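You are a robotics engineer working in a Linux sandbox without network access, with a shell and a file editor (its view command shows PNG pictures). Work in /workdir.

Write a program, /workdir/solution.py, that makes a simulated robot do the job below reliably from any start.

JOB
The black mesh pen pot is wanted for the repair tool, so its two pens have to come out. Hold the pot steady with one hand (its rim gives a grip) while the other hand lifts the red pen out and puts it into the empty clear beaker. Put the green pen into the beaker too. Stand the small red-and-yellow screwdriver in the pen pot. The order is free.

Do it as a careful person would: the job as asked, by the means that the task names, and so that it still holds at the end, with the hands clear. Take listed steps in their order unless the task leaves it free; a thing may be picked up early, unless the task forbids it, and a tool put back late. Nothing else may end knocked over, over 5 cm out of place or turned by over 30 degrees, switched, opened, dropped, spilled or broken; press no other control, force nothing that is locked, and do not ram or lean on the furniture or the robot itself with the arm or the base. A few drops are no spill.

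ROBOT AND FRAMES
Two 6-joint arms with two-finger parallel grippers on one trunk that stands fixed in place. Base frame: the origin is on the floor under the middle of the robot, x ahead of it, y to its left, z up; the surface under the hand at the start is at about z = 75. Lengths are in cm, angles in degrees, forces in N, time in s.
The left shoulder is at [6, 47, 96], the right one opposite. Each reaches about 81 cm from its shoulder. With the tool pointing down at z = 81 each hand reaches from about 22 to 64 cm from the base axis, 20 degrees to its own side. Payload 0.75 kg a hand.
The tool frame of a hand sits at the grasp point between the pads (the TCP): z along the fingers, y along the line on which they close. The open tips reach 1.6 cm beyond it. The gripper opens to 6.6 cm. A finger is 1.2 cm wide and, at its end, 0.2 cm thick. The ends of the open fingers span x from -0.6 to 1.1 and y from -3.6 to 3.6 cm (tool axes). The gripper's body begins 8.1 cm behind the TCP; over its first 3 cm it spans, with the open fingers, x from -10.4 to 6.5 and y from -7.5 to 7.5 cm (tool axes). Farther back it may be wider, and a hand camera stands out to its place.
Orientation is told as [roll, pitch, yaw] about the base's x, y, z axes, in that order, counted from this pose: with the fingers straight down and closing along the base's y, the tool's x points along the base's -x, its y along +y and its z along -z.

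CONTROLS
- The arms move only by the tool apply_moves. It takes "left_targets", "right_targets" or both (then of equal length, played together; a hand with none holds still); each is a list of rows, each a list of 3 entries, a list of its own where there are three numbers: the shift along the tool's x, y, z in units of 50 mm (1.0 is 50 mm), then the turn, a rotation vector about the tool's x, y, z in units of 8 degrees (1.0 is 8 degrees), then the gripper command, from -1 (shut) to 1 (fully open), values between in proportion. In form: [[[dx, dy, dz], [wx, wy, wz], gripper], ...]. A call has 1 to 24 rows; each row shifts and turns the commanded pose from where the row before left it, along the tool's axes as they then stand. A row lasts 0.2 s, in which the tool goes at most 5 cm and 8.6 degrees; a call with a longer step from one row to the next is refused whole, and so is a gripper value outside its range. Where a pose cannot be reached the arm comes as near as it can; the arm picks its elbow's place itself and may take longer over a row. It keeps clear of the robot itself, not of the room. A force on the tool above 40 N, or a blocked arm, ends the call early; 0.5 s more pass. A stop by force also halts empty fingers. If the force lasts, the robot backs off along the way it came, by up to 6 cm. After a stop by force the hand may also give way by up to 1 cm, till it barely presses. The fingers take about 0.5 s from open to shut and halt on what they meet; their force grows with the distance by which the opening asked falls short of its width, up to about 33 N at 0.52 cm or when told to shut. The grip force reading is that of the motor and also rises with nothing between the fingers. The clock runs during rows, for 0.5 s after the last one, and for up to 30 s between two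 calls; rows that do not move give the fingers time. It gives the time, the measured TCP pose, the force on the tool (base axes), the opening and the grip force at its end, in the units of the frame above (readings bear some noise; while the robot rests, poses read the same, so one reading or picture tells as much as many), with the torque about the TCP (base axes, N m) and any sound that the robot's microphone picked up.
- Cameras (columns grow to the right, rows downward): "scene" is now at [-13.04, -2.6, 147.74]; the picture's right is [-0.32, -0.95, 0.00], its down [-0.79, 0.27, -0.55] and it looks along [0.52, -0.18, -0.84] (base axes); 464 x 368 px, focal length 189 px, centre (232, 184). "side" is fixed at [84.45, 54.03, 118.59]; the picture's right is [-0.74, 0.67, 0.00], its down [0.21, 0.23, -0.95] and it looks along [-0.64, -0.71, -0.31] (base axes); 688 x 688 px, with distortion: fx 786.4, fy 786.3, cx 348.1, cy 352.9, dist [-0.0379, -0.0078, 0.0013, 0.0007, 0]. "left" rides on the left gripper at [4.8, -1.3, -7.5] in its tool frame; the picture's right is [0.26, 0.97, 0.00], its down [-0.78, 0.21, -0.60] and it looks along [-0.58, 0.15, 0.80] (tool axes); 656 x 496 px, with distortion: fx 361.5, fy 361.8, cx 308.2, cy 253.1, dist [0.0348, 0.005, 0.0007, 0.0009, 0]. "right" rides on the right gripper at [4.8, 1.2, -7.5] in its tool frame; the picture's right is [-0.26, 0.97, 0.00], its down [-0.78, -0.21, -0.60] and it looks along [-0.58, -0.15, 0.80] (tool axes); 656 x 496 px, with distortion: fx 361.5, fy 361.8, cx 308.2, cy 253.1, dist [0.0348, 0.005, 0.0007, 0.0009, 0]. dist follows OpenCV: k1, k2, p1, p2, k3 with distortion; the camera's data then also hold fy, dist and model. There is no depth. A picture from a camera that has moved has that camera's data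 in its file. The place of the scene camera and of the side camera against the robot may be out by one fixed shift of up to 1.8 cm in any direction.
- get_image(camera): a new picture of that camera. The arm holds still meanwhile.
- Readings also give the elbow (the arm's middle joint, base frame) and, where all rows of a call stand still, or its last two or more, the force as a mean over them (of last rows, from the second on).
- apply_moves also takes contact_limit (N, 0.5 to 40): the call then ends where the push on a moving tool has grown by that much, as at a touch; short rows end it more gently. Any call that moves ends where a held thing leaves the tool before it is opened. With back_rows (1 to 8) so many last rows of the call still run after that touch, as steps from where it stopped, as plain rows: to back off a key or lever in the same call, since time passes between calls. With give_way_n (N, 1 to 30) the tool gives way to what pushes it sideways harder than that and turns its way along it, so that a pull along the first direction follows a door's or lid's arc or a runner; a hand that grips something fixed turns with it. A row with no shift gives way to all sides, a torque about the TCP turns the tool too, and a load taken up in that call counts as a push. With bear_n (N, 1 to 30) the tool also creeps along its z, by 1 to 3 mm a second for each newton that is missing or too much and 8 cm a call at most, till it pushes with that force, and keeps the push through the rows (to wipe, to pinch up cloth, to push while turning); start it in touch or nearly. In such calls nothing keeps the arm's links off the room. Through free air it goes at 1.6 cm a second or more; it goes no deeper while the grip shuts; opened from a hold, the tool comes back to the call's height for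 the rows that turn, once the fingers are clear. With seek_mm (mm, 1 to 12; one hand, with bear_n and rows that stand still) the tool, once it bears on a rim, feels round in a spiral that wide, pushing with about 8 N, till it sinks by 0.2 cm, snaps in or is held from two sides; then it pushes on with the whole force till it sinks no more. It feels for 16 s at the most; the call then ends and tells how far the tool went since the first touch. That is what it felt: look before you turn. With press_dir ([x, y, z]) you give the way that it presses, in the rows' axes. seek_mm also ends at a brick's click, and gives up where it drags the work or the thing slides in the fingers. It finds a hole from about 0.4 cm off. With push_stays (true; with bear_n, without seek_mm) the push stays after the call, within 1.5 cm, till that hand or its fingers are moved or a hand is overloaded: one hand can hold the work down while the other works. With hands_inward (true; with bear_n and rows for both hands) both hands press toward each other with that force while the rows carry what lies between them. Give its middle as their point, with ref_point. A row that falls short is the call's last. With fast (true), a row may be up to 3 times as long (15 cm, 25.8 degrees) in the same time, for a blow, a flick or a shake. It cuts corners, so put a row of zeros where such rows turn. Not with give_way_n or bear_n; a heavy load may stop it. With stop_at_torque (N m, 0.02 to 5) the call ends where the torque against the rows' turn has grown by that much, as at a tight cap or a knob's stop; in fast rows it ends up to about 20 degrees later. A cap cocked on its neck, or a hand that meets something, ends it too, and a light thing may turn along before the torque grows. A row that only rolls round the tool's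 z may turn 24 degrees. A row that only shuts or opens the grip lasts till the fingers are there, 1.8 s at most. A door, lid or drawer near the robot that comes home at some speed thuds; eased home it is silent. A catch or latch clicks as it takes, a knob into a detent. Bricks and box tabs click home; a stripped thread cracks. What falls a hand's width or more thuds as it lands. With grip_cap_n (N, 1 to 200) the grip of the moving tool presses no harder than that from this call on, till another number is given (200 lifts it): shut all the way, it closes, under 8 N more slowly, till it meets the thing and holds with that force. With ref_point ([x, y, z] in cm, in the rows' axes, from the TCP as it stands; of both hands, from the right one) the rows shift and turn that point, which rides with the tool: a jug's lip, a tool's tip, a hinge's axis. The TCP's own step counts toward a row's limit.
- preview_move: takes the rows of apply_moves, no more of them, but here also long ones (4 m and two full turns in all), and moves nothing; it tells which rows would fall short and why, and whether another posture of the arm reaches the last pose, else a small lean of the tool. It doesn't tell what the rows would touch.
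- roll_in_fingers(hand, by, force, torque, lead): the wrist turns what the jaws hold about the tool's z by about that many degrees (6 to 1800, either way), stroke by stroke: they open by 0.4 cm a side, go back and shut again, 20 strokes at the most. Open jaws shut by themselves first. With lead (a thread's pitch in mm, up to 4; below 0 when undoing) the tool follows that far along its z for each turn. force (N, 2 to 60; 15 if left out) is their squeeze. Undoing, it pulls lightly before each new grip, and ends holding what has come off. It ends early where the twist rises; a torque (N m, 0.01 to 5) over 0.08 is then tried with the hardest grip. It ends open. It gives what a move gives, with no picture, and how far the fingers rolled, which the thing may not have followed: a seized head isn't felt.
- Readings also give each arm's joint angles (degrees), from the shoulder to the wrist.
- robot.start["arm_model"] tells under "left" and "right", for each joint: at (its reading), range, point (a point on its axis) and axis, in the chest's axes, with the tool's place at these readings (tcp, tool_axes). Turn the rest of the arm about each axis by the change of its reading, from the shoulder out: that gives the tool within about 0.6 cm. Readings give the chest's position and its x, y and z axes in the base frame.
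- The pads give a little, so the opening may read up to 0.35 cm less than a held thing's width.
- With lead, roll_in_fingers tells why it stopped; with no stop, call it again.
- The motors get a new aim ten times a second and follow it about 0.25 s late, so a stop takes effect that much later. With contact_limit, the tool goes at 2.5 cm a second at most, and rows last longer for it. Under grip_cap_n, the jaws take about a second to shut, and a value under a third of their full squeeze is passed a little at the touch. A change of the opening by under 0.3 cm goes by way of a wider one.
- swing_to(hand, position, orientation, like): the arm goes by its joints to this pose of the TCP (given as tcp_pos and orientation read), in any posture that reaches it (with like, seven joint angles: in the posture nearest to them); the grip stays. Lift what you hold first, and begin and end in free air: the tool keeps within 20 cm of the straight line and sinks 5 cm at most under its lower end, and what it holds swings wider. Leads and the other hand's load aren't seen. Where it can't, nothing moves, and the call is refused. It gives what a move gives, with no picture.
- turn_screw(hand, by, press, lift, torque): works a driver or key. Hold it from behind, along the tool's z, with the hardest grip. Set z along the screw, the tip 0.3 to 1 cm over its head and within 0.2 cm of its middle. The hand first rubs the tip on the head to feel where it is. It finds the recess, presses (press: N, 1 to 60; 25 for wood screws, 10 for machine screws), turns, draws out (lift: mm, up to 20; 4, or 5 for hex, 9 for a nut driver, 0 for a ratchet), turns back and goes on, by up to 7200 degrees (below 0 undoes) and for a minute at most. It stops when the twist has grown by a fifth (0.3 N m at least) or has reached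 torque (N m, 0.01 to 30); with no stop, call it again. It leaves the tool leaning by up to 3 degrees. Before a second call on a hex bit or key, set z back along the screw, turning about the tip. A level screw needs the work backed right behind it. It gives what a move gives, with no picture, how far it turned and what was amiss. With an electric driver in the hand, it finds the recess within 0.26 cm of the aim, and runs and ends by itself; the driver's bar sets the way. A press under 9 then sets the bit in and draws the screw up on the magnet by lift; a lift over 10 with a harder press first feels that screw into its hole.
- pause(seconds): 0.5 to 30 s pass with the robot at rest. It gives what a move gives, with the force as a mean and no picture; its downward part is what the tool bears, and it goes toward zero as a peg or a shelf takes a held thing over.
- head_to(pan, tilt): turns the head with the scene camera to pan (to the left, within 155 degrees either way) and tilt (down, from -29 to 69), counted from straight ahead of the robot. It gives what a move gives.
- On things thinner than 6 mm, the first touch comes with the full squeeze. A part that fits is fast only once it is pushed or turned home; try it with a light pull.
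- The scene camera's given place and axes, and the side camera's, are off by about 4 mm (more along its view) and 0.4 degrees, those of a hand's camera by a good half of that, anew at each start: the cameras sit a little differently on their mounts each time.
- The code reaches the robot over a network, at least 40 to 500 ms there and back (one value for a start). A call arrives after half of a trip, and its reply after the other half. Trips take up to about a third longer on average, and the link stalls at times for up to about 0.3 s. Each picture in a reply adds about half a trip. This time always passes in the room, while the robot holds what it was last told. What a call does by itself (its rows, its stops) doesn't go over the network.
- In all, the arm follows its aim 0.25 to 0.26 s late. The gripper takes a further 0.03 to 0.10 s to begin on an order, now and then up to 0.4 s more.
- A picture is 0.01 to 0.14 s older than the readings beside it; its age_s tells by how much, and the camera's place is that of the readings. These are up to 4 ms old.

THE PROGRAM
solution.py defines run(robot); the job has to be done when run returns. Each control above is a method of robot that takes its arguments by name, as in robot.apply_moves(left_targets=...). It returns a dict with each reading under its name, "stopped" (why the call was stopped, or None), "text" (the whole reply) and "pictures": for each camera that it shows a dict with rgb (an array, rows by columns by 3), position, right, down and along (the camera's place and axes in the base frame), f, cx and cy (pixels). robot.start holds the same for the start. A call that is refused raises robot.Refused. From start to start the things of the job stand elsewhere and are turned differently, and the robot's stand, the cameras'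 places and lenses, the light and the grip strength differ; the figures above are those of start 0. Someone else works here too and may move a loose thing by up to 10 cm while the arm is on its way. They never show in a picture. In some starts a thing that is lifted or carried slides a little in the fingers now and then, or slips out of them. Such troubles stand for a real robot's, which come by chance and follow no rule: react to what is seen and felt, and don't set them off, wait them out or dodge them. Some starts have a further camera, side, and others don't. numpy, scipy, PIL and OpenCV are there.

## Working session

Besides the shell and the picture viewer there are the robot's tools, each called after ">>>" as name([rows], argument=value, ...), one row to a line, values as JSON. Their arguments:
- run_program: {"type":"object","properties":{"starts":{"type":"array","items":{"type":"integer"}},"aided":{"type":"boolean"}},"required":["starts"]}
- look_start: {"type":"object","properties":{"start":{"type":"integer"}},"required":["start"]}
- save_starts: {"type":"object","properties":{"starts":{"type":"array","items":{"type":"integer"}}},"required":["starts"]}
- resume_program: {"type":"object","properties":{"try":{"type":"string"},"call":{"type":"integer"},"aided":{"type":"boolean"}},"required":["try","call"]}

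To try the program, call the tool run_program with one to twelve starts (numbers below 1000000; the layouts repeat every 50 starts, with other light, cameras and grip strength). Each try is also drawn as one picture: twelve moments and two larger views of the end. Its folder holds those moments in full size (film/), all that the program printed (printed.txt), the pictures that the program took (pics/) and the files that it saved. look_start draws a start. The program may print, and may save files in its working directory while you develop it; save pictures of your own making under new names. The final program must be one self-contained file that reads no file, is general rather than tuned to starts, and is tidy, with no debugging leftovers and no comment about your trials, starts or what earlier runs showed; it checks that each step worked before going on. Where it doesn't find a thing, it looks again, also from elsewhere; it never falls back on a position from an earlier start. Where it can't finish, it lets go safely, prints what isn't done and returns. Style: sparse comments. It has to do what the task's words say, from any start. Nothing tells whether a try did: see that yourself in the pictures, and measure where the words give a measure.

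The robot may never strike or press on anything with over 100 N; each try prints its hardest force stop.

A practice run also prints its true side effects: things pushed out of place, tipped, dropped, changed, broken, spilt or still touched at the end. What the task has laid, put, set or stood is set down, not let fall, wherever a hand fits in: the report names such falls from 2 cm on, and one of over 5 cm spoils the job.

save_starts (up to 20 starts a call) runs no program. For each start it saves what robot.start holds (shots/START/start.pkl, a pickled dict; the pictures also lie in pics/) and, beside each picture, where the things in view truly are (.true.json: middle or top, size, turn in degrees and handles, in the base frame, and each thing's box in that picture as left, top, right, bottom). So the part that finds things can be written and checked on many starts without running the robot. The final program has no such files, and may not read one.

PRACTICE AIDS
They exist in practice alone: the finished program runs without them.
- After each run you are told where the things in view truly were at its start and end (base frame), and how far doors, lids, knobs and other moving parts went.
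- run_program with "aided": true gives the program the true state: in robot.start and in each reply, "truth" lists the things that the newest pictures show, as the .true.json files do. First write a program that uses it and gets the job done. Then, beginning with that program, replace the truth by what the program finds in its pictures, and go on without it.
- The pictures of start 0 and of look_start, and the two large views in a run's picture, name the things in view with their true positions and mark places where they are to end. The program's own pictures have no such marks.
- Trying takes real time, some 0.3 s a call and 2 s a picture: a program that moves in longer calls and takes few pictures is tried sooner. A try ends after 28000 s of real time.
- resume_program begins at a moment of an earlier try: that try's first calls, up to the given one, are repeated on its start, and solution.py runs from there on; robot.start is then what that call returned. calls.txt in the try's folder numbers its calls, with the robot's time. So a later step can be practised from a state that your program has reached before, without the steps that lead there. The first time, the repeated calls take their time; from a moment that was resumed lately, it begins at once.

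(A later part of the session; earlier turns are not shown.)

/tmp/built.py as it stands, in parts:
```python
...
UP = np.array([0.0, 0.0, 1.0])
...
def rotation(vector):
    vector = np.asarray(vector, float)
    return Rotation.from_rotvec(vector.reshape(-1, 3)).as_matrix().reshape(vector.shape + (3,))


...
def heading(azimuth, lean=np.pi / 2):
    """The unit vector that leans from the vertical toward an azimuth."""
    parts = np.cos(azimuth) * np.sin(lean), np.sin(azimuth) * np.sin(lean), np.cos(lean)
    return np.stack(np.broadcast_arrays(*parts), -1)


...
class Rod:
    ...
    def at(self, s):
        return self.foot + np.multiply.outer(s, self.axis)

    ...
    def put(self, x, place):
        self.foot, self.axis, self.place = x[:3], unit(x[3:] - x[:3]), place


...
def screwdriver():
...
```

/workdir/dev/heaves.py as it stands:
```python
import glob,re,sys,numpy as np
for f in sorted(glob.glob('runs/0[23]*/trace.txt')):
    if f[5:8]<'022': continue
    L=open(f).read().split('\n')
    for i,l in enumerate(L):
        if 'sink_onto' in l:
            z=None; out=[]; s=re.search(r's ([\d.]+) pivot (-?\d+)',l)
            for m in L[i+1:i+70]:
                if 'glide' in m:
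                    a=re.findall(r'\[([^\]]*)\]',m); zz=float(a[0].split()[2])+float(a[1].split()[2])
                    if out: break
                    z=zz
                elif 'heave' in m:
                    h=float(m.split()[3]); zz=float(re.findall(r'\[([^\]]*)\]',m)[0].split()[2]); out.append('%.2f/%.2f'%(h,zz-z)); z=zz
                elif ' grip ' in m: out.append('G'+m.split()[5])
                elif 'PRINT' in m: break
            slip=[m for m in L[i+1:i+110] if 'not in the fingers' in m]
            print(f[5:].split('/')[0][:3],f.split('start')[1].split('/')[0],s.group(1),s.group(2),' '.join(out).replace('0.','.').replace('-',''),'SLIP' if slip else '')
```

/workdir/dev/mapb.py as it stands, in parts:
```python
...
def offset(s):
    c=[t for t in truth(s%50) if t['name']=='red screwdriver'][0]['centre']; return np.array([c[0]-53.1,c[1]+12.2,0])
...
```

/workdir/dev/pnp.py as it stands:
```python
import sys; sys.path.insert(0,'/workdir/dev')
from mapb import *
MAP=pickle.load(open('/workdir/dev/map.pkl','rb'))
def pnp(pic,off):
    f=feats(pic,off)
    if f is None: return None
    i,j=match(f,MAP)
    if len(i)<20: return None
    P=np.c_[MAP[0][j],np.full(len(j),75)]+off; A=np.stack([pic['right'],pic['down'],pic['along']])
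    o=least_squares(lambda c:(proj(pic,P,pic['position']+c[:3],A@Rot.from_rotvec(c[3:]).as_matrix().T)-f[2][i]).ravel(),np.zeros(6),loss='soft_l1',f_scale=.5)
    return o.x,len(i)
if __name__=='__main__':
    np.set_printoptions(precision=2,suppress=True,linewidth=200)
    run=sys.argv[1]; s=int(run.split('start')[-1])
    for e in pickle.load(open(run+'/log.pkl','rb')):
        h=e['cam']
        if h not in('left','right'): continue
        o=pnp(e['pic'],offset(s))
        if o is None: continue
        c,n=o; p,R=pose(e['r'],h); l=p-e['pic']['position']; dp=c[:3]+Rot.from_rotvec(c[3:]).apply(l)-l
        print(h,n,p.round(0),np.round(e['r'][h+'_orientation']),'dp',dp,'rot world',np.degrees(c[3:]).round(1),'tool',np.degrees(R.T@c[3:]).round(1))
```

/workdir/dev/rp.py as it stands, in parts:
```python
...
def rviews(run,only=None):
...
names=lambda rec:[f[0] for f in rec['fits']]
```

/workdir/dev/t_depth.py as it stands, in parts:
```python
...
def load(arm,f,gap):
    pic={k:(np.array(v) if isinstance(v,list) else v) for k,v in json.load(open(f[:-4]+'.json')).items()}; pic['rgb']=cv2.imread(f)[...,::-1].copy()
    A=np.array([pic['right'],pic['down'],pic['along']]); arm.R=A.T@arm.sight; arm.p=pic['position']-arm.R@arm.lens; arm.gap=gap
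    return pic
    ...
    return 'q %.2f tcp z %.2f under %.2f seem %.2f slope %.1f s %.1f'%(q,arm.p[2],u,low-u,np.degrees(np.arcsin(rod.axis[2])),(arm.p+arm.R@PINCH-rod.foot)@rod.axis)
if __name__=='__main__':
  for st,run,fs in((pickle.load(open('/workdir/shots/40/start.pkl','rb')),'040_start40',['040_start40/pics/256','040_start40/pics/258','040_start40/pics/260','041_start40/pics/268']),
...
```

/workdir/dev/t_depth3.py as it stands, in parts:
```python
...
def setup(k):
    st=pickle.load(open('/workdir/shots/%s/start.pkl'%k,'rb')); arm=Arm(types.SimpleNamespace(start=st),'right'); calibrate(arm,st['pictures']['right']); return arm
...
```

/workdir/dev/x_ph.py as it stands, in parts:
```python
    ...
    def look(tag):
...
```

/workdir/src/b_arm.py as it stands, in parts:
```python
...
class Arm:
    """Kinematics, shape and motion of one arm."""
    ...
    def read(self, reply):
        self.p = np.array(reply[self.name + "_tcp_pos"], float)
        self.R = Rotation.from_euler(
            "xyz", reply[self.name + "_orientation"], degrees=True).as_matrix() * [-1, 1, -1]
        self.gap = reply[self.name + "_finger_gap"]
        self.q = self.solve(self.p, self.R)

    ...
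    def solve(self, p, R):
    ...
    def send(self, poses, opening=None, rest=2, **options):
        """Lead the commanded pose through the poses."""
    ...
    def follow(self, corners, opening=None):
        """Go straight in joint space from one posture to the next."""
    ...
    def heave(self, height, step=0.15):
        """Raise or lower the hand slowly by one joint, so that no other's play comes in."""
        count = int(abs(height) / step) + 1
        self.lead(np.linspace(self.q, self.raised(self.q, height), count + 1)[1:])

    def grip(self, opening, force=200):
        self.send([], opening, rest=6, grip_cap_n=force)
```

>>> resume_program(try="044_start262", call=140, aided=true)

```text
start 262: the program ran to its end; ended at 301 s after 17 calls; force stops 0; side effects: screwdriver is still touched; picture: runs/050_start262/film.png
truly, at the start (base frame, cm): pen pot middle [27.0, -9.1, 79.9], turned 134.0 degrees; pen middle [27.1, -8.0, 81.4], turned 135.0 degrees; beaker top [31.7, 8.0, 75.4], turned -55.0 degrees; pen middle [25.8, -9.3, 81.4], turned 131.0 degrees; red screwdriver middle [53.1, -12.2, 75.7], turned -151.0 degrees; pen pot top [27.0, -9.1, 75.4], turned 134.0 degrees; lab beaker middle [31.6, 8.1, 79.7], turned -55.0 degrees; tweezer leg middle [42.8, -21.1, 75.5], turned to -0.0 degrees (shut 0.0, open 4.0); pair of tweezers middle [43.2, -19.9, 75.5], turned -134.0 degrees; thumb stick middle [42.6, -2.0, 78.2], turned to -0.0 degrees (shut 0.0, open 20.0); inner frame middle [49.3, -19.3, 75.7], turned -123.0 degrees; swivel cap middle [47.9, -15.1, 75.8], turned to -0.0 degrees (shut 0.0, open 360.0); ribbon cable middle [45.4, -4.3, 77.7], turned to 0.1 degrees (shut 0.0, open 50.0); thumb stick middle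 [48.7, 1.1, 78.3], turned to -0.0 degrees (shut 0.0, open 20.0); worn battery pack middle [41.8, -4.4, 75.3], turned -34.0 degrees; opened gamepad middle [46.6, -1.7, 76.6], turned -90.0 degrees
truly, at the end (base frame, cm): pen pot middle [26.9, -8.9, 79.9], turned 134.0 degrees; pen middle [30.8, 8.3, 81.6], turned -171.0 degrees; beaker top [31.7, 8.0, 75.4], turned -55.0 degrees; pen middle [32.7, 8.4, 81.7], turned 76.0 degrees; red screwdriver middle [53.7, -11.8, 77.6], turned -150.0 degrees; pen pot top [26.9, -8.9, 75.4], turned 134.0 degrees; swivel cap middle [48.6, -14.8, 77.6], turned to 0.4 degrees (shut 0.0, open 360.0); inner frame middle [49.3, -19.3, 75.7], turned -123.0 degrees; flex contact pad middle [49.6, -7.7, 78.3], turned to 1.5 degrees (shut 0.0, open 50.0); hinge pin middle [53.6, -10.1, 75.1], turned -109.0 degrees; shoulder trigger middle [56.7, -11.3, 75.7], turned -91.0 degrees; small button middle [57.2, -17.3, 75.3], turned -90.0 degrees; ribbon loop middle [47.1, -5.3, 78.1], turned to -0.0 degrees (shut 0.0, open 50.0); tweezer leg middle [42.8, -21.1, 75.5], turned to -0.0 degrees (shut 0.0, open 4.0); pair of tweezers middle [43.2, -19.9, 75.5], turned -134.0 degrees; torn rubber dome middle [58.2, -13.5, 75.3], turned -90.0 degrees
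truly, parts that move: tweezer leg turns from 0 (shut) to 4 (open) degrees: -0 at the start, -0 to -0 on the way, -0 at the end; thumb stick turns from 0 (shut) to 20 (open) degrees: -0 at the start, -0 to -0 on the way, -0 at the end; swivel cap turns from 0 (shut) to 360 (open) degrees: -0 at the start, -0 to 0.4 on the way, 0.4 at the end; ribbon cable turns from 0 (shut) to 50 (open) degrees: 0.1 at the start, 0.1 to 0.1 on the way, 0.1 at the end; thumb stick turns from 0 (shut) to 20 (open) degrees: -0 at the start, -0 to -0 on the way, -0 at the end; ribbon loop turns from 0 (shut) to 50 (open) degrees: -0 at the start, -0 to -0 on the way, -0 at the end; flex tail turns from 0 (shut) to 50 (open) degrees: -0 at the start, -0 to -0 on the way, -0 at the end; flex contact pad turns from 0 (shut) to 50 (open) degrees: 1.5 at the start, 1.5 to 1.5 on the way, 1.5 at the end
z0 [ 48.56 -15.22  77.22] [-8.3, -6.6, 6.5] [0.1, 22.3, -154.3]
start 77.22 1.09 scre[53.1,-12.2,75.7]-150/1 fram[49.3,-19.3,75.7]-123/0 pin[53.6,-10.1,75.1]-109/0 butt[57.2,-17.3,75.3]-90/0 trig[56.7,-11.3,75.7]-91/0 dome[58.2,-13.5,75.3]-90/0
up 77.3 1.09 scre[53.2,-12.3,75.8]-150/1
up 77.36 1.09 scre[53.3,-12.3,75.8]-150/1
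up 77.6 1.09 scre[53.4,-12.2,76.1]-150/0
up 77.87 1.09 scre[53.4,-12.2,76.4]-150/0
up 78.16 1.09 scre[53.4,-12.0,76.7]-150/1
up 78.33 1.09 scre[53.5,-12.0,76.9]-150/1
up 78.76 1.09 scre[53.6,-11.9,77.3]-150/1
up 79.02 1.09 scre[53.7,-11.8,77.6]-150/1
```

```bash
cd /workdir/dev && cat > t_tilt.py <<'EOF'
import pnp as P
from t_depth import *
def tilt(pic,s,p):
    o=P.pnp(pic,P.offset(s))
    if o is None: return None
    c,n=o; l=p-pic['position']; dp=c[:3]+rotation(c[3:])@l-l
    ax=heading(np.radians(-151)); return n,np.degrees([c[3:]@ax,c[3:]@np.cross(ax,UP),c[5]]),dp
if __name__=='__main__':
  from t_depth3 import setup
  for k,fs in ((211,(138,142,144,146,161)),(262,(153,155,170,198,200))):
    arm=setup(k)
    for f in fs:
        pic=load(arm,f'/workdir/runs/044_start{k}/pics/{f}_right.png',4.6); print(k,f,tilt(pic,k,arm.p))
  for run in sorted(glob.glob('/workdir/runs/043_*')):
    s=int(run.split('start')[1])
    for v in rviews(run,lambda r:'screwdriver' in names(r) and r['arms']['right']['p'][2]<84):
        x=v.rec['fits'][-1][1]; rod=screwdriver(); rod.put(x,None)
        print(s,v.n,'z %.2f under %.2f slope %.1f'%(v.p[2],rod.at(9.5)[2]-.65,np.degrees(rod.axis[2])),tilt(v.picture,s,v.p))
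EOF
python t_tilt.py 2>&1 | grep -v "seem" | sed 's/array//g'
```

```text
211 138 (55, ([-1.87, -2.4 , -2.25]), ([ 0.16, -0.34, -0.15]))
211 142 (34, ([-3.56, -1.97, -2.04]), ([-0.07, -0.04,  0.27]))
211 144 (28, ([-2.47, -3.89, -2.25]), ([-0.27, -0.12,  0.7 ]))
211 146 (34, ([-2.94, -3.73, -2.3 ]), ([-0.23, -0.15,  0.71]))
211 161 None
262 153 (34, ([ 3.61, -0.14,  3.53]), ([0.06, 0.33, 0.55]))
262 155 (34, ([ 3.47, -0.18,  3.57]), ([0.02, 0.34, 0.58]))
262 170 (20, ([2.92, 0.09, 3.29]), ([0.16, 0.23, 0.67]))
262 198 (31, ([ 3.38, -0.16,  3.61]), ([0.03, 0.37, 0.56]))
262 200 (22, ([ 3.46, -0.07,  3.66]), ([0.  , 0.37, 0.54]))
135 8 z 81.57 under 74.59 slope -0.9 (41, ([ 0.67, -0.64, -0.5 ]), ([-0.14, -0.08,  0.1 ]))
135 10 z 81.75 under 74.56 slope 0.2 (41, ([ 0.04, -0.39, -0.71]), ([-0.09, -0.16, -0.05]))
135 12 z 81.92 under 74.57 slope -0.1 (50, ([ 0.01,  0.64, -0.36]), ([-0.07, -0.05, -0.26]))
135 14 z 78.20 under 74.77 slope 0.3 None
135 32 z 82.03 under 74.89 slope 0.8 None
135 34 z 82.28 under 74.86 slope 0.8 None
135 36 z 82.21 under 74.88 slope 0.8 None
135 38 z 78.74 under 75.07 slope 1.1 None
19 8 z 81.56 under 74.99 slope -2.1 (28, ([-0.51,  2.6 , -2.21]), ([ 0.6 , -0.7 , -0.23]))
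19 10 z 81.91 under 75.00 slope -1.4 (29, ([-0.47,  1.12, -2.59]), ([ 0.57, -0.86,  0.13]))
19 12 z 82.14 under 75.03 slope -1.6 (38, ([-0.76,  2.24, -2.29]), ([ 0.64, -0.74, -0.14]))
19 14 z 79.07 under 75.08 slope -1.5 None
19 34 z 82.40 under 75.10 slope -1.5 None
19 36 z 82.50 under 75.07 slope -1.5 None
19 38 z 82.35 under 75.11 slope -1.4 None
19 40 z 78.95 under 75.25 slope -1.1 None
19 42 z 78.79 under 75.30 slope -0.9 None
21 8 z 81.34 under 74.24 slope -0.6 (44, ([ 2.14, -0.82,  4.13]), ([-0.65,  0.25,  0.15]))
21 10 z 81.37 under 74.26 slope 0.2 (36, ([ 1.74, -1.02,  4.03]), ([-0.62,  0.2 ,  0.21]))
21 12 z 78.17 under 74.51 slope 0.6 None
21 30 z 81.71 under 74.30 slope 2.1 None
21 32 z 81.47 under 74.36 slope 2.0 None
21 34 z 81.58 under 74.34 slope 2.1 None
21 36 z 78.10 under 74.57 slope 2.2 None
38 9 z 81.29 under 74.31 slope 0.7 (34, ([ 0.37, -2.96,  0.61]), ([-0.36, -0.11,  0.83]))
38 11 z 81.34 under 74.26 slope 0.3 (40, ([ 0.13, -1.07,  1.01]), ([-0.28,  0.01,  0.34]))
38 13 z 78.42 under 74.48 slope 1.0 None
38 33 z 81.75 under 74.44 slope 2.4 None
38 35 z 81.68 under 74.43 slope 2.4 (22, ([ 0.4 , -0.55,  0.76]), ([-0.77,  0.52,  0.4 ]))
38 37 z 78.02 under 74.62 slope 2.5 None
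40 8 z 81.32 under 74.34 slope 1.6 (26, ([ 3.8 , -2.17,  4.61]), ([-0.48,  1.07,  0.27]))
40 10 z 81.56 under 74.31 slope 1.7 (22, ([ 2.49, -3.1 ,  4.46]), ([-0.52,  0.94,  0.46]))
40 12 z 81.59 under 74.26 slope 1.6 (25, ([ 3.64, -2.11,  4.64]), ([-0.54,  1.13,  0.29]))
40 14 z 78.08 under 74.58 slope 2.7 None
40 16 z 78.34 under 74.54 slope 2.5 None
40 33 z 81.46 under 74.69 slope 4.0 None
40 35 z 81.97 under 74.69 slope 4.0 (24, ([ 3.19, -2.11,  4.66]), ([-0.54,  0.79,  0.01]))
40 37 z 82.25 under 74.68 slope 4.0 (20, ([ 3.55, -1.85,  4.38]), ([-0.75,  0.99,  0.15]))
40 39 z 78.23 under 74.80 slope 4.0 None
```

```bash
cd /workdir && cat > dev/x_steps.py <<'EOF'
def run(robot):
    arm=Arm(robot,'right'); arm.other=Arm(robot,'left'); arm.other.other=arm
    R=Rotation.from_euler('xyz',[0.3,24.2,-148.9],degrees=True).as_matrix()*[-1,1,-1]
    q=arm.solve(np.array([50,-14,92.]),R); arm.follow([arm.solve(np.array([45,-25,100.]),arm.R),q]); arm.follow([arm.solve(np.array([50,-14,90.]),R)])
    for size,step in ((0.2,.15),(0.4,.15),(0.6,.15),(0.6,.08),(1.0,.15),(0.6,.3)):
        out=[]; z0=arm.p[2]
        for k in range(6):
            z=arm.p[2]; arm.heave(-size,step); out.append(z-arm.p[2]-size)
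        z=arm.p[2]; arm.send([],rest=6); c=z-arm.p[2]
        print(size,step,*['%d'%round(100*o) for o in out],'creep %d'%(100*c))
        arm.heave(z0-arm.p[2],0.6)
EOF
cat src/a_base.py src/b_arm.py dev/x_steps.py > solution.py; python dev/heaves.py | tail -32
```

```text
029 26 9.4 -68 .84/.73 .20/.43 .19/.03 .17/.11 .10/.02 G1.09 2.20/1.59 
029 29 12.1 -53  
029 29 11.6 62  
029 29 10.5 62  
029 29 11.2 63  
029 29 10.9 64  
029 29 11.7 66  
029 29 10.2 68  
029 29 9.4 -68  
029 29 9.5 -68 .67/.54 .20/.28 .20/.04 .20/.24 .18/.16 .10/.02 G1.13 2.20/2.10 
029 30 9.6 -68  
029 30 9.4 -68 .82/.62 .20/.29 .20/.13 .20/.08 .20/.28 G1.09 2.20/1.64 
030 31 9.5 68 .73/.52 .21/.26 .20/.19 .20/.17 .13/.04 G1.09 2.20/2.07 SLIP
030 31 9.6 -68 .90/.88 .20/.17 .20/.30 .10/.23 G1.15 2.20/1.71 
030 56 9.5 -68 .84/.77 .20/.20 .20/.30 .12/.13 G1.07 2.20/1.80 
030 71 9.6 66 .74/.81 .20/.13 .20/.20 .14/.01 G1.06 2.20/1.53 
030 77 9.3 -68 .79/.54 .25/.07 .20/.39 .20/.06 .20/.43 G1.14 2.20/1.94 
030 79 9.6 -68 .75/.61 .20/.04 .20/.25 .20/.43 G1.1 2.20/1.96 
030 80 9.5 -68 .70/.17 .53/.45 G1.06 2.20/1.76 
032 104 9.5 67 .79/.76 .20/.23 .20/.12 .20/.11 .12/.01 G1.11 2.20/1.77 
038 104 9.4 67 .76/.81 .20/.07 .20/.29 .13/.00 G1.11 2.20/1.79 
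038 106 9.6 -68 .80/.66 .20/.28 .20/.02 .20/.25 .13/.09 .10/.06 G1.08 2.20/1.80 
038 107 9.6 68 .74/.69 .20/.27 .20/.12 .18/.18 .10/.16 G1.1 2.20/1.93 
038 108 9.6 65 .81/.70 .20/.30 .20/.00 .20/.41 G1.16 2.20/2.27 
038 113 9.5 68 .85/.67 .20/.11 .20/.17 .20/.44 G1.1 2.20/2.01 
038 114 9.5 -68 .74/.59 .20/.27 .20/.33 .11/.03 G1.12 2.20/1.97 
039 120 9.4 -67  
039 120 9.5 67 .76/.58 .20/.14 .20/.30 .20/.05 .20/.32 G1.11 2.20/1.82 
039 129 9.4 -68  
039 129 9.4 -68 .77/.58 .20/.20 .20/.24 .20/.12 .16/.09 .10/.20 G1.12 2.20/1.82 
039 74 9.6 -65  
039 74 9.6 -68 .87/.51 .36/.61 .20/.03 .20/.43 G1.09 2.20/1.71 
```

>>> run_program(starts=[211,135,262], aided=true)

```text
start 211: the program ran to its end; ended at 120 s after 52 calls; force stops 0; side effects: none; picture: runs/051_start211/film.png
truly, at the start (base frame, cm): pen pot middle [25.4, 3.3, 79.9], turned 118.0 degrees; pen middle [25.8, 4.3, 81.4], turned 118.0 degrees; beaker top [32.3, 24.1, 75.4], turned 70.0 degrees; pen middle [24.2, 3.4, 81.4], turned 115.0 degrees; red screwdriver middle [53.1, -7.2, 75.7], turned -151.0 degrees; pen pot top [25.4, 3.3, 75.4], turned 118.0 degrees; thumb stick middle [42.6, 3.0, 78.2], turned to -0.0 degrees (shut 0.0, open 20.0); ribbon cable middle [45.4, 0.7, 77.7], turned to 0.1 degrees (shut 0.0, open 50.0); ribbon loop middle [47.1, -0.3, 78.1], turned to -0.0 degrees (shut 0.0, open 50.0); flex contact pad middle [49.6, -2.7, 78.3], turned to 1.5 degrees (shut 0.0, open 50.0); worn battery pack middle [41.8, 0.6, 75.3], turned -34.0 degrees; pair of tweezers middle [43.2, -14.9, 75.5], turned -134.0 degrees; tweezer leg middle [42.8, -16.1, 75.5], turned to -0.0 degrees (shut 0.0, open 4.0); swivel cap middle [47.9, -10.1, 75.8], turned to -0.0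 degrees (shut 0.0, open 360.0); thumb stick middle [48.7, 6.1, 78.3], turned to -0.0 degrees (shut 0.0, open 20.0); opened gamepad middle [46.6, 3.3, 76.6], turned -90.0 degrees
truly, at the end (base frame, cm): pen pot middle [25.4, 3.3, 79.9], turned 118.0 degrees; pen middle [25.8, 4.3, 81.4], turned 118.0 degrees; beaker top [32.3, 24.1, 75.4], turned 70.0 degrees; pen middle [24.2, 3.4, 81.4], turned 115.0 degrees; red screwdriver middle [53.1, -7.2, 75.7], turned -151.0 degrees; pen pot top [25.4, 3.3, 75.4], turned 118.0 degrees; inner frame middle [49.3, -14.3, 75.7], turned -123.0 degrees; swivel cap middle [47.9, -10.1, 75.8], turned to -0.0 degrees (shut 0.0, open 360.0); flex contact pad middle [49.6, -2.7, 78.3], turned to 1.5 degrees (shut 0.0, open 50.0); tweezer leg middle [42.8, -16.1, 75.5], turned to -0.0 degrees (shut 0.0, open 4.0); pair of tweezers middle [43.2, -14.9, 75.5], turned -134.0 degrees; small button middle [57.2, -12.3, 75.3], turned -90.0 degrees; hinge pin middle [53.6, -5.1, 75.1], turned -109.0 degrees; torn rubber dome middle [58.2, -8.5, 75.3], turned -90.0 degrees; shoulder trigger middle [56.7, -6.3, 75.7], turned -91.0 degrees; ribbon loop middle [47.1, -0.3, 78.1], turned to -0.0 degrees (shut 0.0, open 50.0)
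truly, parts that move: thumb stick turns from 0 (shut) to 20 (open) degrees: -0 at the start, -0 to -0 on the way, -0 at the end; ribbon cable turns from 0 (shut) to 50 (open) degrees: 0.1 at the start, 0.1 to 0.1 on the way, 0.1 at the end; ribbon loop turns from 0 (shut) to 50 (open) degrees: -0 at the start, -0 to -0 on the way, -0 at the end; flex contact pad turns from 0 (shut) to 50 (open) degrees: 1.5 at the start, 1.5 to 1.5 on the way, 1.5 at the end; tweezer leg turns from 0 (shut) to 4 (open) degrees: -0 at the start, -0 to -0 on the way, -0 at the end; swivel cap turns from 0 (shut) to 360 (open) degrees: -0 at the start, -0 to -0 on the way, -0 at the end; thumb stick turns from 0 (shut) to 20 (open) degrees: -0 at the start, -0 to -0 on the way, -0 at the end
0.2 0.15 8 -4 26 -8 -18 26 creep 3
0.4 0.15 -40 21 2 -15 11 6 creep 1
0.6 0.15 -58 2 -1 9 17 -27 creep 9
0.6 0.08 -29 4 11 8 20 -12 creep 2
1.0 0.15 -28 -6 5 -13 18 13 creep -1
0.6 0.3 -10 -2 10 -34 6 27 creep 0

start 135: the program ran to its end; ended at 103 s after 51 calls; force stops 0; side effects: none; picture: runs/051_start135/film.png
truly, at the start (base frame, cm): pen pot middle [27.6, -9.8, 79.9], turned -132.0 degrees; pen middle [26.5, -9.8, 81.4], turned -132.0 degrees; beaker top [33.7, 6.5, 75.4], turned 91.0 degrees; pen middle [27.9, -11.0, 81.4], turned -135.0 degrees; red screwdriver middle [53.1, -12.2, 75.7], turned -151.0 degrees; pen pot top [27.6, -9.8, 75.4], turned -132.0 degrees; lab beaker middle [33.7, 6.3, 79.7], turned 91.0 degrees; thumb stick middle [42.6, -2.0, 78.2], turned to -0.0 degrees (shut 0.0, open 20.0); pair of tweezers middle [43.2, -19.9, 75.5], turned -134.0 degrees; tweezer leg middle [42.8, -21.1, 75.5], turned to -0.0 degrees (shut 0.0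, open 4.0); thumb stick middle [48.7, 1.1, 78.3], turned to -0.0 degrees (shut 0.0, open 20.0); ribbon cable middle [45.4, -4.3, 77.7], turned to 0.1 degrees (shut 0.0, open 50.0); ribbon loop middle [47.1, -5.3, 78.1], turned to -0.0 degrees (shut 0.0, open 50.0); opened gamepad middle [46.6, -1.6, 76.6], turned -90.0 degrees; inner frame middle [49.3, -19.3, 75.7], turned -123.0 degrees; worn battery pack middle [41.8, -4.4, 75.3], turned -34.0 degrees
truly, at the end (base frame, cm): pen pot middle [27.6, -9.8, 79.9], turned -132.0 degrees; pen middle [26.5, -9.8, 81.4], turned -132.0 degrees; beaker top [33.7, 6.5, 75.4], turned 91.0 degrees; pen middle [27.9, -11.0, 81.4], turned -135.0 degrees; red screwdriver middle [53.1, -12.2, 75.7], turned -151.0 degrees; pen pot top [27.6, -9.8, 75.4], turned -132.0 degrees; flex contact pad middle [49.6, -7.6, 78.3], turned to 1.5 degrees (shut 0.0, open 50.0); swivel cap middle [47.9, -15.1, 75.8], turned to -0.0 degrees (shut 0.0, open 360.0); ribbon loop middle [47.1, -5.3, 78.1], turned to -0.0 degrees (shut 0.0, open 50.0); inner frame middle [49.3, -19.3, 75.7], turned -123.0 degrees; flex cable middle [52.7, -4.8, 78.1], turned to -0.0 degrees (shut 0.0, open 50.0); hinge pin middle [53.6, -10.1, 75.1], turned -109.0 degrees; key board middle [50.6, -4.1, 77.2], turned -90.0 degrees; shoulder trigger middle [56.7, -11.3, 75.7], turned -91.0 degrees; ribbon cable middle [45.4, -4.3, 77.7], turned to 0.1 degrees (shut 0.0, open 50.0); small button middle [57.2, -17.3, 75.3], turned -90.0 degrees
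truly, parts that move: thumb stick turns from 0 (shut) to 20 (open) degrees: -0 at the start, -0 to -0 on the way, -0 at the end; tweezer leg turns from 0 (shut) to 4 (open) degrees: -0 at the start, -0 to -0 on the way, -0 at the end; thumb stick turns from 0 (shut) to 20 (open) degrees: -0 at the start, -0 to -0 on the way, -0 at the end; ribbon cable turns from 0 (shut) to 50 (open) degrees: 0.1 at the start, 0.1 to 0.1 on the way, 0.1 at the end; ribbon loop turns from 0 (shut) to 50 (open) degrees: -0 at the start, -0 to -0 on the way, -0 at the end; swivel cap turns from 0 (shut) to 360 (open) degrees: -0 at the start, -0 to -0 on the way, -0 at the end; flex contact pad turns from 0 (shut) to 50 (open) degrees: 1.5 at the start, 1.5 to 1.5 on the way, 1.5 at the end; flex cable turns from 0 (shut) to 50 (open) degrees: -0 at the start, -0 to -0 on the way, -0 at the end
0.2 0.15 4 21 -16 2 14 16 creep 0
0.4 0.15 -40 17 -24 -3 1 5 creep 3
0.6 0.15 -34 6 -18 8 3 -7 creep 1
0.6 0.08 -40 12 -8 -1 25 5 creep 0
1.0 0.15 -32 12 6 -12 21 11 creep -2
0.6 0.3 -26 4 -5 0 7 7 creep 1

start 262: the program ran to its end; ended at 105 s after 51 calls; force stops 0; side effects: none; picture: runs/051_start262/film.png
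truly, at the start (base frame, cm): pen pot middle [27.0, -9.1, 79.9], turned 134.0 degrees; pen middle [27.1, -8.0, 81.4], turned 135.0 degrees; beaker top [31.7, 8.0, 75.4], turned -55.0 degrees; pen middle [25.8, -9.3, 81.4], turned 131.0 degrees; red screwdriver middle [53.1, -12.2, 75.7], turned -151.0 degrees; pen pot top [27.0, -9.1, 75.4], turned 134.0 degrees; lab beaker middle [31.6, 8.1, 79.7], turned -55.0 degrees; tweezer leg middle [42.8, -21.1, 75.5], turned to -0.0 degrees (shut 0.0, open 4.0); pair of tweezers middle [43.2, -19.9, 75.5], turned -134.0 degrees; thumb stick middle [42.6, -2.0, 78.2], turned to -0.0 degrees (shut 0.0, open 20.0); inner frame middle [49.3, -19.3, 75.7], turned -123.0 degrees; swivel cap middle [47.9, -15.1, 75.8], turned to -0.0 degrees (shut 0.0, open 360.0); ribbon cable middle [45.4, -4.3, 77.7], turned to 0.1 degrees (shut 0.0, open 50.0); thumb stick middle [48.7, 1.1, 78.3], turned to -0.0 degrees (shut 0.0, open 20.0); worn battery pack middle [41.8, -4.4, 75.3], turned -34.0 degrees; opened gamepad middle [46.6, -1.7, 76.6], turned -90.0 degrees
truly, at the end (base frame, cm): pen pot middle [27.0, -9.1, 79.9], turned 134.0 degrees; pen middle [27.1, -8.0, 81.4], turned 135.0 degrees; beaker top [31.7, 8.0, 75.4], turned -55.0 degrees; pen middle [25.8, -9.3, 81.4], turned 131.0 degrees; red screwdriver middle [53.1, -12.2, 75.7], turned -151.0 degrees; pen pot top [27.0, -9.1, 75.4], turned 134.0 degrees; flex contact pad middle [49.6, -7.7, 78.3], turned to 1.5 degrees (shut 0.0, open 50.0); swivel cap middle [47.9, -15.1, 75.8], turned to -0.0 degrees (shut 0.0, open 360.0); ribbon loop middle [47.1, -5.3, 78.1], turned to -0.0 degrees (shut 0.0, open 50.0); flex cable middle [52.7, -4.9, 78.1], turned to -0.0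 degrees (shut 0.0, open 50.0); inner frame middle [49.3, -19.3, 75.7], turned -123.0 degrees; hinge pin middle [53.6, -10.1, 75.1], turned -109.0 degrees; ribbon cable middle [45.4, -4.3, 77.7], turned to 0.1 degrees (shut 0.0, open 50.0); key board middle [50.6, -4.1, 77.2], turned -90.0 degrees; flex tail middle [52.3, -2.4, 78.4], turned to -0.0 degrees (shut 0.0, open 50.0); shoulder trigger middle [56.7, -11.3, 75.7], turned -91.0 degrees
truly, parts that move: tweezer leg turns from 0 (shut) to 4 (open) degrees: -0 at the start, -0 to -0 on the way, -0 at the end; thumb stick turns from 0 (shut) to 20 (open) degrees: -0 at the start, -0 to -0 on the way, -0 at the end; swivel cap turns from 0 (shut) to 360 (open) degrees: -0 at the start, -0 to -0 on the way, -0 at the end; ribbon cable turns from 0 (shut) to 50 (open) degrees: 0.1 at the start, 0.1 to 0.1 on the way, 0.1 at the end; thumb stick turns from 0 (shut) to 20 (open) degrees: -0 at the start, -0 to -0 on the way, -0 at the end; flex contact pad turns from 0 (shut) to 50 (open) degrees: 1.5 at the start, 1.5 to 1.5 on the way, 1.5 at the end; ribbon loop turns from 0 (shut) to 50 (open) degrees: -0 at the start, -0 to -0 on the way, -0 at the end; flex cable turns from 0 (shut) to 50 (open) degrees: -0 at the start, -0 to -0 on the way, -0 at the end
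0.2 0.15 5 -15 30 -11 -11 22 creep 0
0.4 0.15 -37 5 14 -5 -8 -5 creep 4
0.6 0.15 -34 4 -3 -2 24 -10 creep 0
0.6 0.08 -15 4 -17 37 -8 0 creep 1
1.0 0.15 -37 22 -13 6 4 11 creep 0
0.6 0.3 -11 -4 10 -38 7 19 creep -1
```

```bash
cd /workdir && python - <<'EOF'
s=open('dev/x_steps.py').read()
s=s[:s.index("    for size")]+'''    z0=arm.p[2]
    for rep in range(4):
        for d in (-1,1):
            out=[]
            for k in range(30):
                arm.heave(d*0.1); out.append(z0-arm.p[2])
                if (out[-1]>1.3 if d<0 else out[-1]<0): break
            for k in range(2): arm.grip(2.2*k); out.append(z0-arm.p[2])
            print(*['%d'%round(100*o) for o in out])
'''
open('dev/x_steps2.py','w').write(s)
EOF
cat src/a_base.py src/b_arm.py dev/x_steps2.py > solution.py
```

```text
(no output)
```

>>> run_program(starts=[211,262], aided=true)

```text
start 211: the program ran to its end; ended at 216 s after 134 calls; force stops 0; side effects: none; picture: runs/052_start211/film.png
truly, at the start (base frame, cm): pen pot middle [25.4, 3.3, 79.9], turned 118.0 degrees; pen middle [25.8, 4.3, 81.4], turned 118.0 degrees; beaker top [32.3, 24.1, 75.4], turned 70.0 degrees; pen middle [24.2, 3.4, 81.4], turned 115.0 degrees; red screwdriver middle [53.1, -7.2, 75.7], turned -151.0 degrees; pen pot top [25.4, 3.3, 75.4], turned 118.0 degrees; thumb stick middle [42.6, 3.0, 78.2], turned to -0.0 degrees (shut 0.0, open 20.0); ribbon cable middle [45.4, 0.7, 77.7], turned to 0.1 degrees (shut 0.0, open 50.0); ribbon loop middle [47.1, -0.3, 78.1], turned to -0.0 degrees (shut 0.0, open 50.0); flex contact pad middle [49.6, -2.7, 78.3], turned to 1.5 degrees (shut 0.0, open 50.0); worn battery pack middle [41.8, 0.6, 75.3], turned -34.0 degrees; pair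 of tweezers middle [43.2, -14.9, 75.5], turned -134.0 degrees; tweezer leg middle [42.8, -16.1, 75.5], turned to -0.0 degrees (shut 0.0, open 4.0); swivel cap middle [47.9, -10.1, 75.8], turned to -0.0 degrees (shut 0.0, open 360.0); thumb stick middle [48.7, 6.1, 78.3], turned to -0.0 degrees (shut 0.0, open 20.0); opened gamepad middle [46.6, 3.3, 76.6], turned -90.0 degrees
truly, at the end (base frame, cm): pen pot middle [25.4, 3.3, 79.9], turned 118.0 degrees; pen middle [25.8, 4.3, 81.4], turned 118.0 degrees; beaker top [32.3, 24.1, 75.4], turned 70.0 degrees; pen middle [24.2, 3.4, 81.4], turned 115.0 degrees; red screwdriver middle [53.1, -7.2, 75.7], turned -151.0 degrees; pen pot top [25.4, 3.3, 75.4], turned 118.0 degrees; inner frame middle [49.3, -14.3, 75.7], turned -123.0 degrees; swivel cap middle [47.9, -10.1, 75.8], turned to -0.0 degrees (shut 0.0, open 360.0); flex contact pad middle [49.6, -2.7, 78.3], turned to 1.5 degrees (shut 0.0, open 50.0); tweezer leg middle [42.8, -16.1, 75.5], turned to -0.0 degrees (shut 0.0, open 4.0); pair of tweezers middle [43.2, -14.9, 75.5], turned -134.0 degrees; small button middle [57.2, -12.3, 75.3], turned -90.0 degrees; hinge pin middle [53.6, -5.1, 75.1], turned -109.0 degrees; torn rubber dome middle [58.2, -8.5, 75.3], turned -90.0 degrees; shoulder trigger middle [56.7, -6.3, 75.7], turned -91.0 degrees; ribbon loop middle [47.1, -0.3, 78.1], turned to -0.0 degrees (shut 0.0, open 50.0)
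truly, parts that move: thumb stick turns from 0 (shut) to 20 (open) degrees: -0 at the start, -0 to -0 on the way, -0 at the end; ribbon cable turns from 0 (shut) to 50 (open) degrees: 0.1 at the start, 0.1 to 0.1 on the way, 0.1 at the end; ribbon loop turns from 0 (shut) to 50 (open) degrees: -0 at the start, -0 to -0 on the way, -0 at the end; flex contact pad turns from 0 (shut) to 50 (open) degrees: 1.5 at the start, 1.5 to 1.5 on the way, 1.5 at the end; tweezer leg turns from 0 (shut) to 4 (open) degrees: -0 at the start, -0 to -0 on the way, -0 at the end; swivel cap turns from 0 (shut) to 360 (open) degrees: -0 at the start, -0 to -0 on the way, -0 at the end; thumb stick turns from 0 (shut) to 20 (open) degrees: -0 at the start, -0 to -0 on the way, -0 at the end
13 21 42 54 59 75 82 87 96 129 134 141 145
150 118 114 108 101 93 88 82 47 44 41 30 24 13 -11 -17 -22
-9 1 10 23 25 27 62 63 69 72 120 120 125 124 129 145 150 153
155 149 141 132 114 100 95 65 64 57 53 37 33 27 22 -21 -23 -28
-17 -9 -1 21 37 39 42 48 79 81 95 124 127 128 133 140 145
150 140 135 127 107 95 90 86 68 61 34 29 23 -18 -21 -26
-9 -4 22 24 29 41 46 61 69 95 112 128 142 144 146
146 120 114 109 102 89 79 71 29 13 13 4 1 -1 -12 -19

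start 262: the program ran to its end; ended at 197 s after 147 calls; force stops 0; side effects: none; picture: runs/052_start262/film.png
truly, at the start (base frame, cm): pen pot middle [27.0, -9.1, 79.9], turned 134.0 degrees; pen middle [27.1, -8.0, 81.4], turned 135.0 degrees; beaker top [31.7, 8.0, 75.4], turned -55.0 degrees; pen middle [25.8, -9.3, 81.4], turned 131.0 degrees; red screwdriver middle [53.1, -12.2, 75.7], turned -151.0 degrees; pen pot top [27.0, -9.1, 75.4], turned 134.0 degrees; lab beaker middle [31.6, 8.1, 79.7], turned -55.0 degrees; tweezer leg middle [42.8, -21.1, 75.5], turned to -0.0 degrees (shut 0.0, open 4.0); pair of tweezers middle [43.2, -19.9, 75.5], turned -134.0 degrees; thumb stick middle [42.6, -2.0, 78.2], turned to -0.0 degrees (shut 0.0, open 20.0); inner frame middle [49.3, -19.3, 75.7], turned -123.0 degrees; swivel cap middle [47.9, -15.1, 75.8], turned to -0.0 degrees (shut 0.0, open 360.0); ribbon cable middle [45.4, -4.3, 77.7], turned to 0.1 degrees (shut 0.0, open 50.0); thumb stick middle [48.7, 1.1, 78.3], turned to -0.0 degrees (shut 0.0, open 20.0); worn battery pack middle [41.8, -4.4, 75.3], turned -34.0 degrees; opened gamepad middle [46.6, -1.7, 76.6], turned -90.0 degrees
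truly, at the end (base frame, cm): pen pot middle [27.0, -9.1, 79.9], turned 134.0 degrees; pen middle [27.1, -8.0, 81.4], turned 135.0 degrees; beaker top [31.7, 8.0, 75.4], turned -55.0 degrees; pen middle [25.8, -9.3, 81.4], turned 131.0 degrees; red screwdriver middle [53.1, -12.2, 75.7], turned -151.0 degrees; pen pot top [27.0, -9.1, 75.4], turned 134.0 degrees; flex contact pad middle [49.6, -7.7, 78.3], turned to 1.5 degrees (shut 0.0, open 50.0); swivel cap middle [47.9, -15.1, 75.8], turned to -0.0 degrees (shut 0.0, open 360.0); ribbon loop middle [47.1, -5.3, 78.1], turned to -0.0 degrees (shut 0.0, open 50.0); flex cable middle [52.7, -4.9, 78.1], turned to -0.0 degrees (shut 0.0, open 50.0); inner frame middle [49.3, -19.3, 75.7], turned -123.0 degrees; hinge pin middle [53.6, -10.1, 75.1], turned -109.0 degrees; key board middle [50.6, -4.1, 77.2], turned -90.0 degrees; ribbon cable middle [45.4, -4.3, 77.7], turned to 0.1 degrees (shut 0.0, open 50.0); flex tail middle [52.3, -2.4, 78.4], turned to -0.0 degrees (shut 0.0, open 50.0); shoulder trigger middle [56.7, -11.3, 75.7], turned -91.0 degrees
truly, parts that move: tweezer leg turns from 0 (shut) to 4 (open) degrees: -0 at the start, -0 to -0 on the way, -0 at the end; thumb stick turns from 0 (shut) to 20 (open) degrees: -0 at the start, -0 to -0 on the way, -0 at the end; swivel cap turns from 0 (shut) to 360 (open) degrees: -0 at the start, -0 to -0 on the way, -0 at the end; ribbon cable turns from 0 (shut) to 50 (open) degrees: 0.1 at the start, 0.1 to 0.1 on the way, 0.1 at the end; thumb stick turns from 0 (shut) to 20 (open) degrees: -0 at the start, -0 to -0 on the way, -0 at the end; flex contact pad turns from 0 (shut) to 50 (open) degrees: 1.5 at the start, 1.5 to 1.5 on the way, 1.5 at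 the end; ribbon loop turns from 0 (shut) to 50 (open) degrees: -0 at the start, -0 to -0 on the way, -0 at the end; flex cable turns from 0 (shut) to 50 (open) degrees: -0 at the start, -0 to -0 on the way, -0 at the end
9 26 30 34 45 58 90 91 97 101 112 125 137 151 153
150 144 126 118 115 112 108 72 69 62 57 50 38 34 -2 -4 -7
0 4 16 27 68 68 73 74 76 81 88 128 129 134 136 139
136 132 129 124 99 95 90 80 77 45 42 40 36 31 5 -8 -26 -31
-29 -7 -3 9 26 54 55 57 85 85 91 93 94 108 122 125 129 172 175 177
151 148 147 126 122 117 112 107 69 66 63 59 45 40 38 16 13 -8 -12 -21
-18 -14 -13 4 35 36 59 60 59 62 81 82 103 105 114 117 137 139 142
142 137 132 132 111 107 100 95 91 65 60 53 48 20 12 8 -1 -19 -22
```

```bash
cd /workdir && cp dev/x_ph.py dev/x_p5.py && cat >> dev/x_p5.py <<'EOF'
    for rep in range(2):
        while arm.p[2]<77.7: arm.heave(0.4)
        while arm.p[2]>77.3: arm.heave(-0.1)
        for k in range(12):
            z=arm.p[2]
            if z<76.62: break
            arm.grip(0); g=arm.gap; arm.send([],rest=10); look('z%.2f g%.2f'%(z,g))
            arm.grip(2.2)
            if arm.p[2]<76.75: break
            arm.heave(-0.04)
EOF
cat src/a_base.py src/b_arm.py dev/x_p5.py > solution.py
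```

```text
(no output)
```

>>> resume_program(try="044_start211", call=128, aided=true)

```text
start 211: the program ran to its end; ended at 522 s after 122 calls; force stops 0; side effects: trigger right tipped; trigger right was pushed out of place; hinge pin was pushed out of place; picture: runs/053_start211/film.png
truly, at the start (base frame, cm): pen pot middle [25.4, 3.3, 79.9], turned 118.0 degrees; pen middle [25.8, 4.3, 81.4], turned 118.0 degrees; beaker top [32.3, 24.1, 75.4], turned 70.0 degrees; pen middle [24.2, 3.4, 81.4], turned 115.0 degrees; red screwdriver middle [53.1, -7.2, 75.7], turned -151.0 degrees; pen pot top [25.4, 3.3, 75.4], turned 118.0 degrees; thumb stick middle [42.6, 3.0, 78.2], turned to -0.0 degrees (shut 0.0, open 20.0); ribbon cable middle [45.4, 0.7, 77.7], turned to 0.1 degrees (shut 0.0, open 50.0); ribbon loop middle [47.1, -0.3, 78.1], turned to -0.0 degrees (shut 0.0, open 50.0); flex contact pad middle [49.6, -2.7, 78.3], turned to 1.5 degrees (shut 0.0, open 50.0); worn battery pack middle [41.8, 0.6, 75.3], turned -34.0 degrees; pair of tweezers middle [43.2, -14.9, 75.5], turned -134.0 degrees; tweezer leg middle [42.8, -16.1, 75.5], turned to -0.0 degrees (shut 0.0, open 4.0); swivel cap middle [47.9, -10.1, 75.8], turned to -0.0 degrees (shut 0.0, open 360.0); thumb stick middle [48.7, 6.1, 78.3], turned to -0.0 degrees (shut 0.0, open 20.0); opened gamepad middle [46.6, 3.3, 76.6], turned -90.0 degrees
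truly, at the end (base frame, cm): pen pot middle [25.2, 3.3, 79.9], turned 117.0 degrees; pen middle [32.6, 22.8, 81.6], turned -128.0 degrees; beaker top [32.3, 24.1, 75.4], turned 70.0 degrees; pen middle [31.0, 25.8, 82.3], turned 129.0 degrees; red screwdriver middle [53.6, -7.0, 75.7], turned -151.0 degrees; pen pot top [25.2, 3.3, 75.4], turned 117.0 degrees; swivel cap middle [48.4, -9.8, 75.8], turned to -9.6 degrees (shut 0.0, open 360.0); inner frame middle [49.3, -14.3, 75.7], turned -124.0 degrees; hinge pin middle [53.5, -4.8, 75.1], turned -177.0 degrees; flex contact pad middle [49.6, -2.7, 78.2], turned to 1.7 degrees (shut 0.0, open 50.0); tweezer leg middle [42.8, -16.1, 75.5], turned to -0.0 degrees (shut 0.0, open 4.0); pair of tweezers middle [43.2, -14.9, 75.5], turned -134.0 degrees; torn rubber dome middle [57.5, -9.5, 75.3], turned -103.0 degrees; small button middle [57.2, -12.4, 75.3], turned -91.0 degrees; ribbon loop middle [47.1, -0.3, 78.1], turned to -0.0 degrees (shut 0.0, open 50.0); shoulder trigger middle [58.5, -6.0, 75.7], turned -12.0 degrees
truly, parts that move: thumb stick turns from 0 (shut) to 20 (open) degrees: -0 at the start, -0 to -0 on the way, -0 at the end; ribbon cable turns from 0 (shut) to 50 (open) degrees: 0.1 at the start, 0.1 to 0.1 on the way, 0.1 at the end; ribbon loop turns from 0 (shut) to 50 (open) degrees: -0 at the start, -0 to -0 on the way, -0 at the end; flex contact pad turns from 0 (shut) to 50 (open) degrees: 1.5 at the start, 1.5 to 1.7 on the way, 1.7 at the end; tweezer leg turns from 0 (shut) to 4 (open) degrees: -0 at the start, -0 to -0 on the way, -0 at the end; swivel cap turns from 0 (shut) to 360 (open) degrees: -0 at the start, -10.8 to 19.4 on the way, -9.6 at the end; thumb stick turns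 from 0 (shut) to 20 (open) degrees: -0 at the start, -0 to -0 on the way, -0 at the end; flex cable turns from 0 (shut) to 50 (open) degrees: -0 at the start, -0 to -0 on the way, -0 at the end
z0 [48.44 -9.99 76.42] [-8.2, -8.0, 3.9] [0.3, 24.2, -148.9]
start 76.42 2.2 scre[53.1,-7.2,75.7]-151/1 fram[49.3,-14.3,75.7]-123/0 pin[53.6,-5.1,75.1]-109/0 butt[57.2,-12.3,75.3]-90/0 trig[56.7,-6.3,75.7]-91/0 dome[58.2,-8.5,75.3]-90/0
z77.26 g0.00 77.51 0.0 scre[53.1,-6.9,75.7]-152/9 pin[53.6,-5.1,75.1]-109/1 trig[56.7,-6.4,75.7]-93/0
z77.31 g0.00 77.52 0.0 scre[52.9,-6.5,75.7]-143/56 pin[53.2,-4.5,75.1]-113/0
z77.13 g0.92 77.12 0.92 scre[53.4,-7.1,75.7]-152/14 pin[53.2,-4.5,75.2]-112/4 trig[56.6,-5.7,76.3]-87/59 butt[57.2,-12.3,75.4]-90/3 dome[58.2,-8.5,75.5]-90/4
z77.09 g0.91 77.11 0.91 scre[53.6,-7.0,75.7]-153/12 pin[53.2,-4.6,75.1]-113/1 dome[57.5,-9.6,75.3]-103/0 butt[57.2,-12.4,75.3]-91/0 trig[58.4,-6.0,75.7]-12/82
z77.00 g0.94 76.98 0.94 scre[53.6,-7.0,75.7]-153/15 pin[53.2,-4.6,75.1]-113/0 trig[58.5,-6.0,75.7]-12/78
z76.93 g0.99 76.91 0.99 scre[53.5,-7.0,75.7]-152/15
z76.85 g1.01 76.85 1.01 scre[53.6,-7.0,75.7]-152/18
z76.84 g1.03 76.8 1.03 scre[53.5,-6.9,75.7]-151/20
z76.76 g1.07 76.75 1.05 scre[53.5,-6.9,75.7]-151/19
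z77.22 g0.00 77.48 0.0 scre[53.5,-6.5,75.7]-150/3 pin[53.2,-4.6,75.1]-112/0
z77.26 g0.00 77.47 0.0 scre[53.6,-6.6,75.7]-149/17 pin[53.2,-4.5,75.1]-113/0
z77.34 g0.00 77.44 0.0 scre[53.7,-6.6,75.6]-152/37 pin[53.3,-4.3,75.1]-113/0
z77.15 g0.00 77.48 0.0 scre[53.5,-6.3,75.7]-144/30 pin[53.3,-4.8,75.1]-171/0
z77.30 g0.00 77.46 0.0 scre[53.8,-6.7,75.7]-152/26 dome[57.5,-9.5,75.3]-103/0
z77.10 g0.86 77.15 0.86 scre[53.5,-6.5,75.7]-147/6 fram[49.3,-14.3,75.7]-124/0 pin[53.4,-4.8,75.1]-173/1 dome[57.5,-9.6,75.3]-103/0
z77.06 g0.87 77.11 0.87 scre[53.6,-6.7,75.7]-149/6
z77.02 g0.91 77.04 0.91 scre[53.7,-6.7,75.7]-150/9 dome[57.5,-9.5,75.3]-103/0
z76.95 g0.99 76.92 0.99 scre[53.7,-6.9,75.7]-151/8 pin[53.4,-4.8,75.1]-176/0
z76.83 g1.07 76.8 1.07 scre[53.6,-6.9,75.7]-151/9 pin[53.4,-4.8,75.1]-176/1
z76.74 g1.12 76.72 1.12 scre[53.6,-7.0,75.7]-151/9 pin[53.5,-4.8,75.1]-177/0
```

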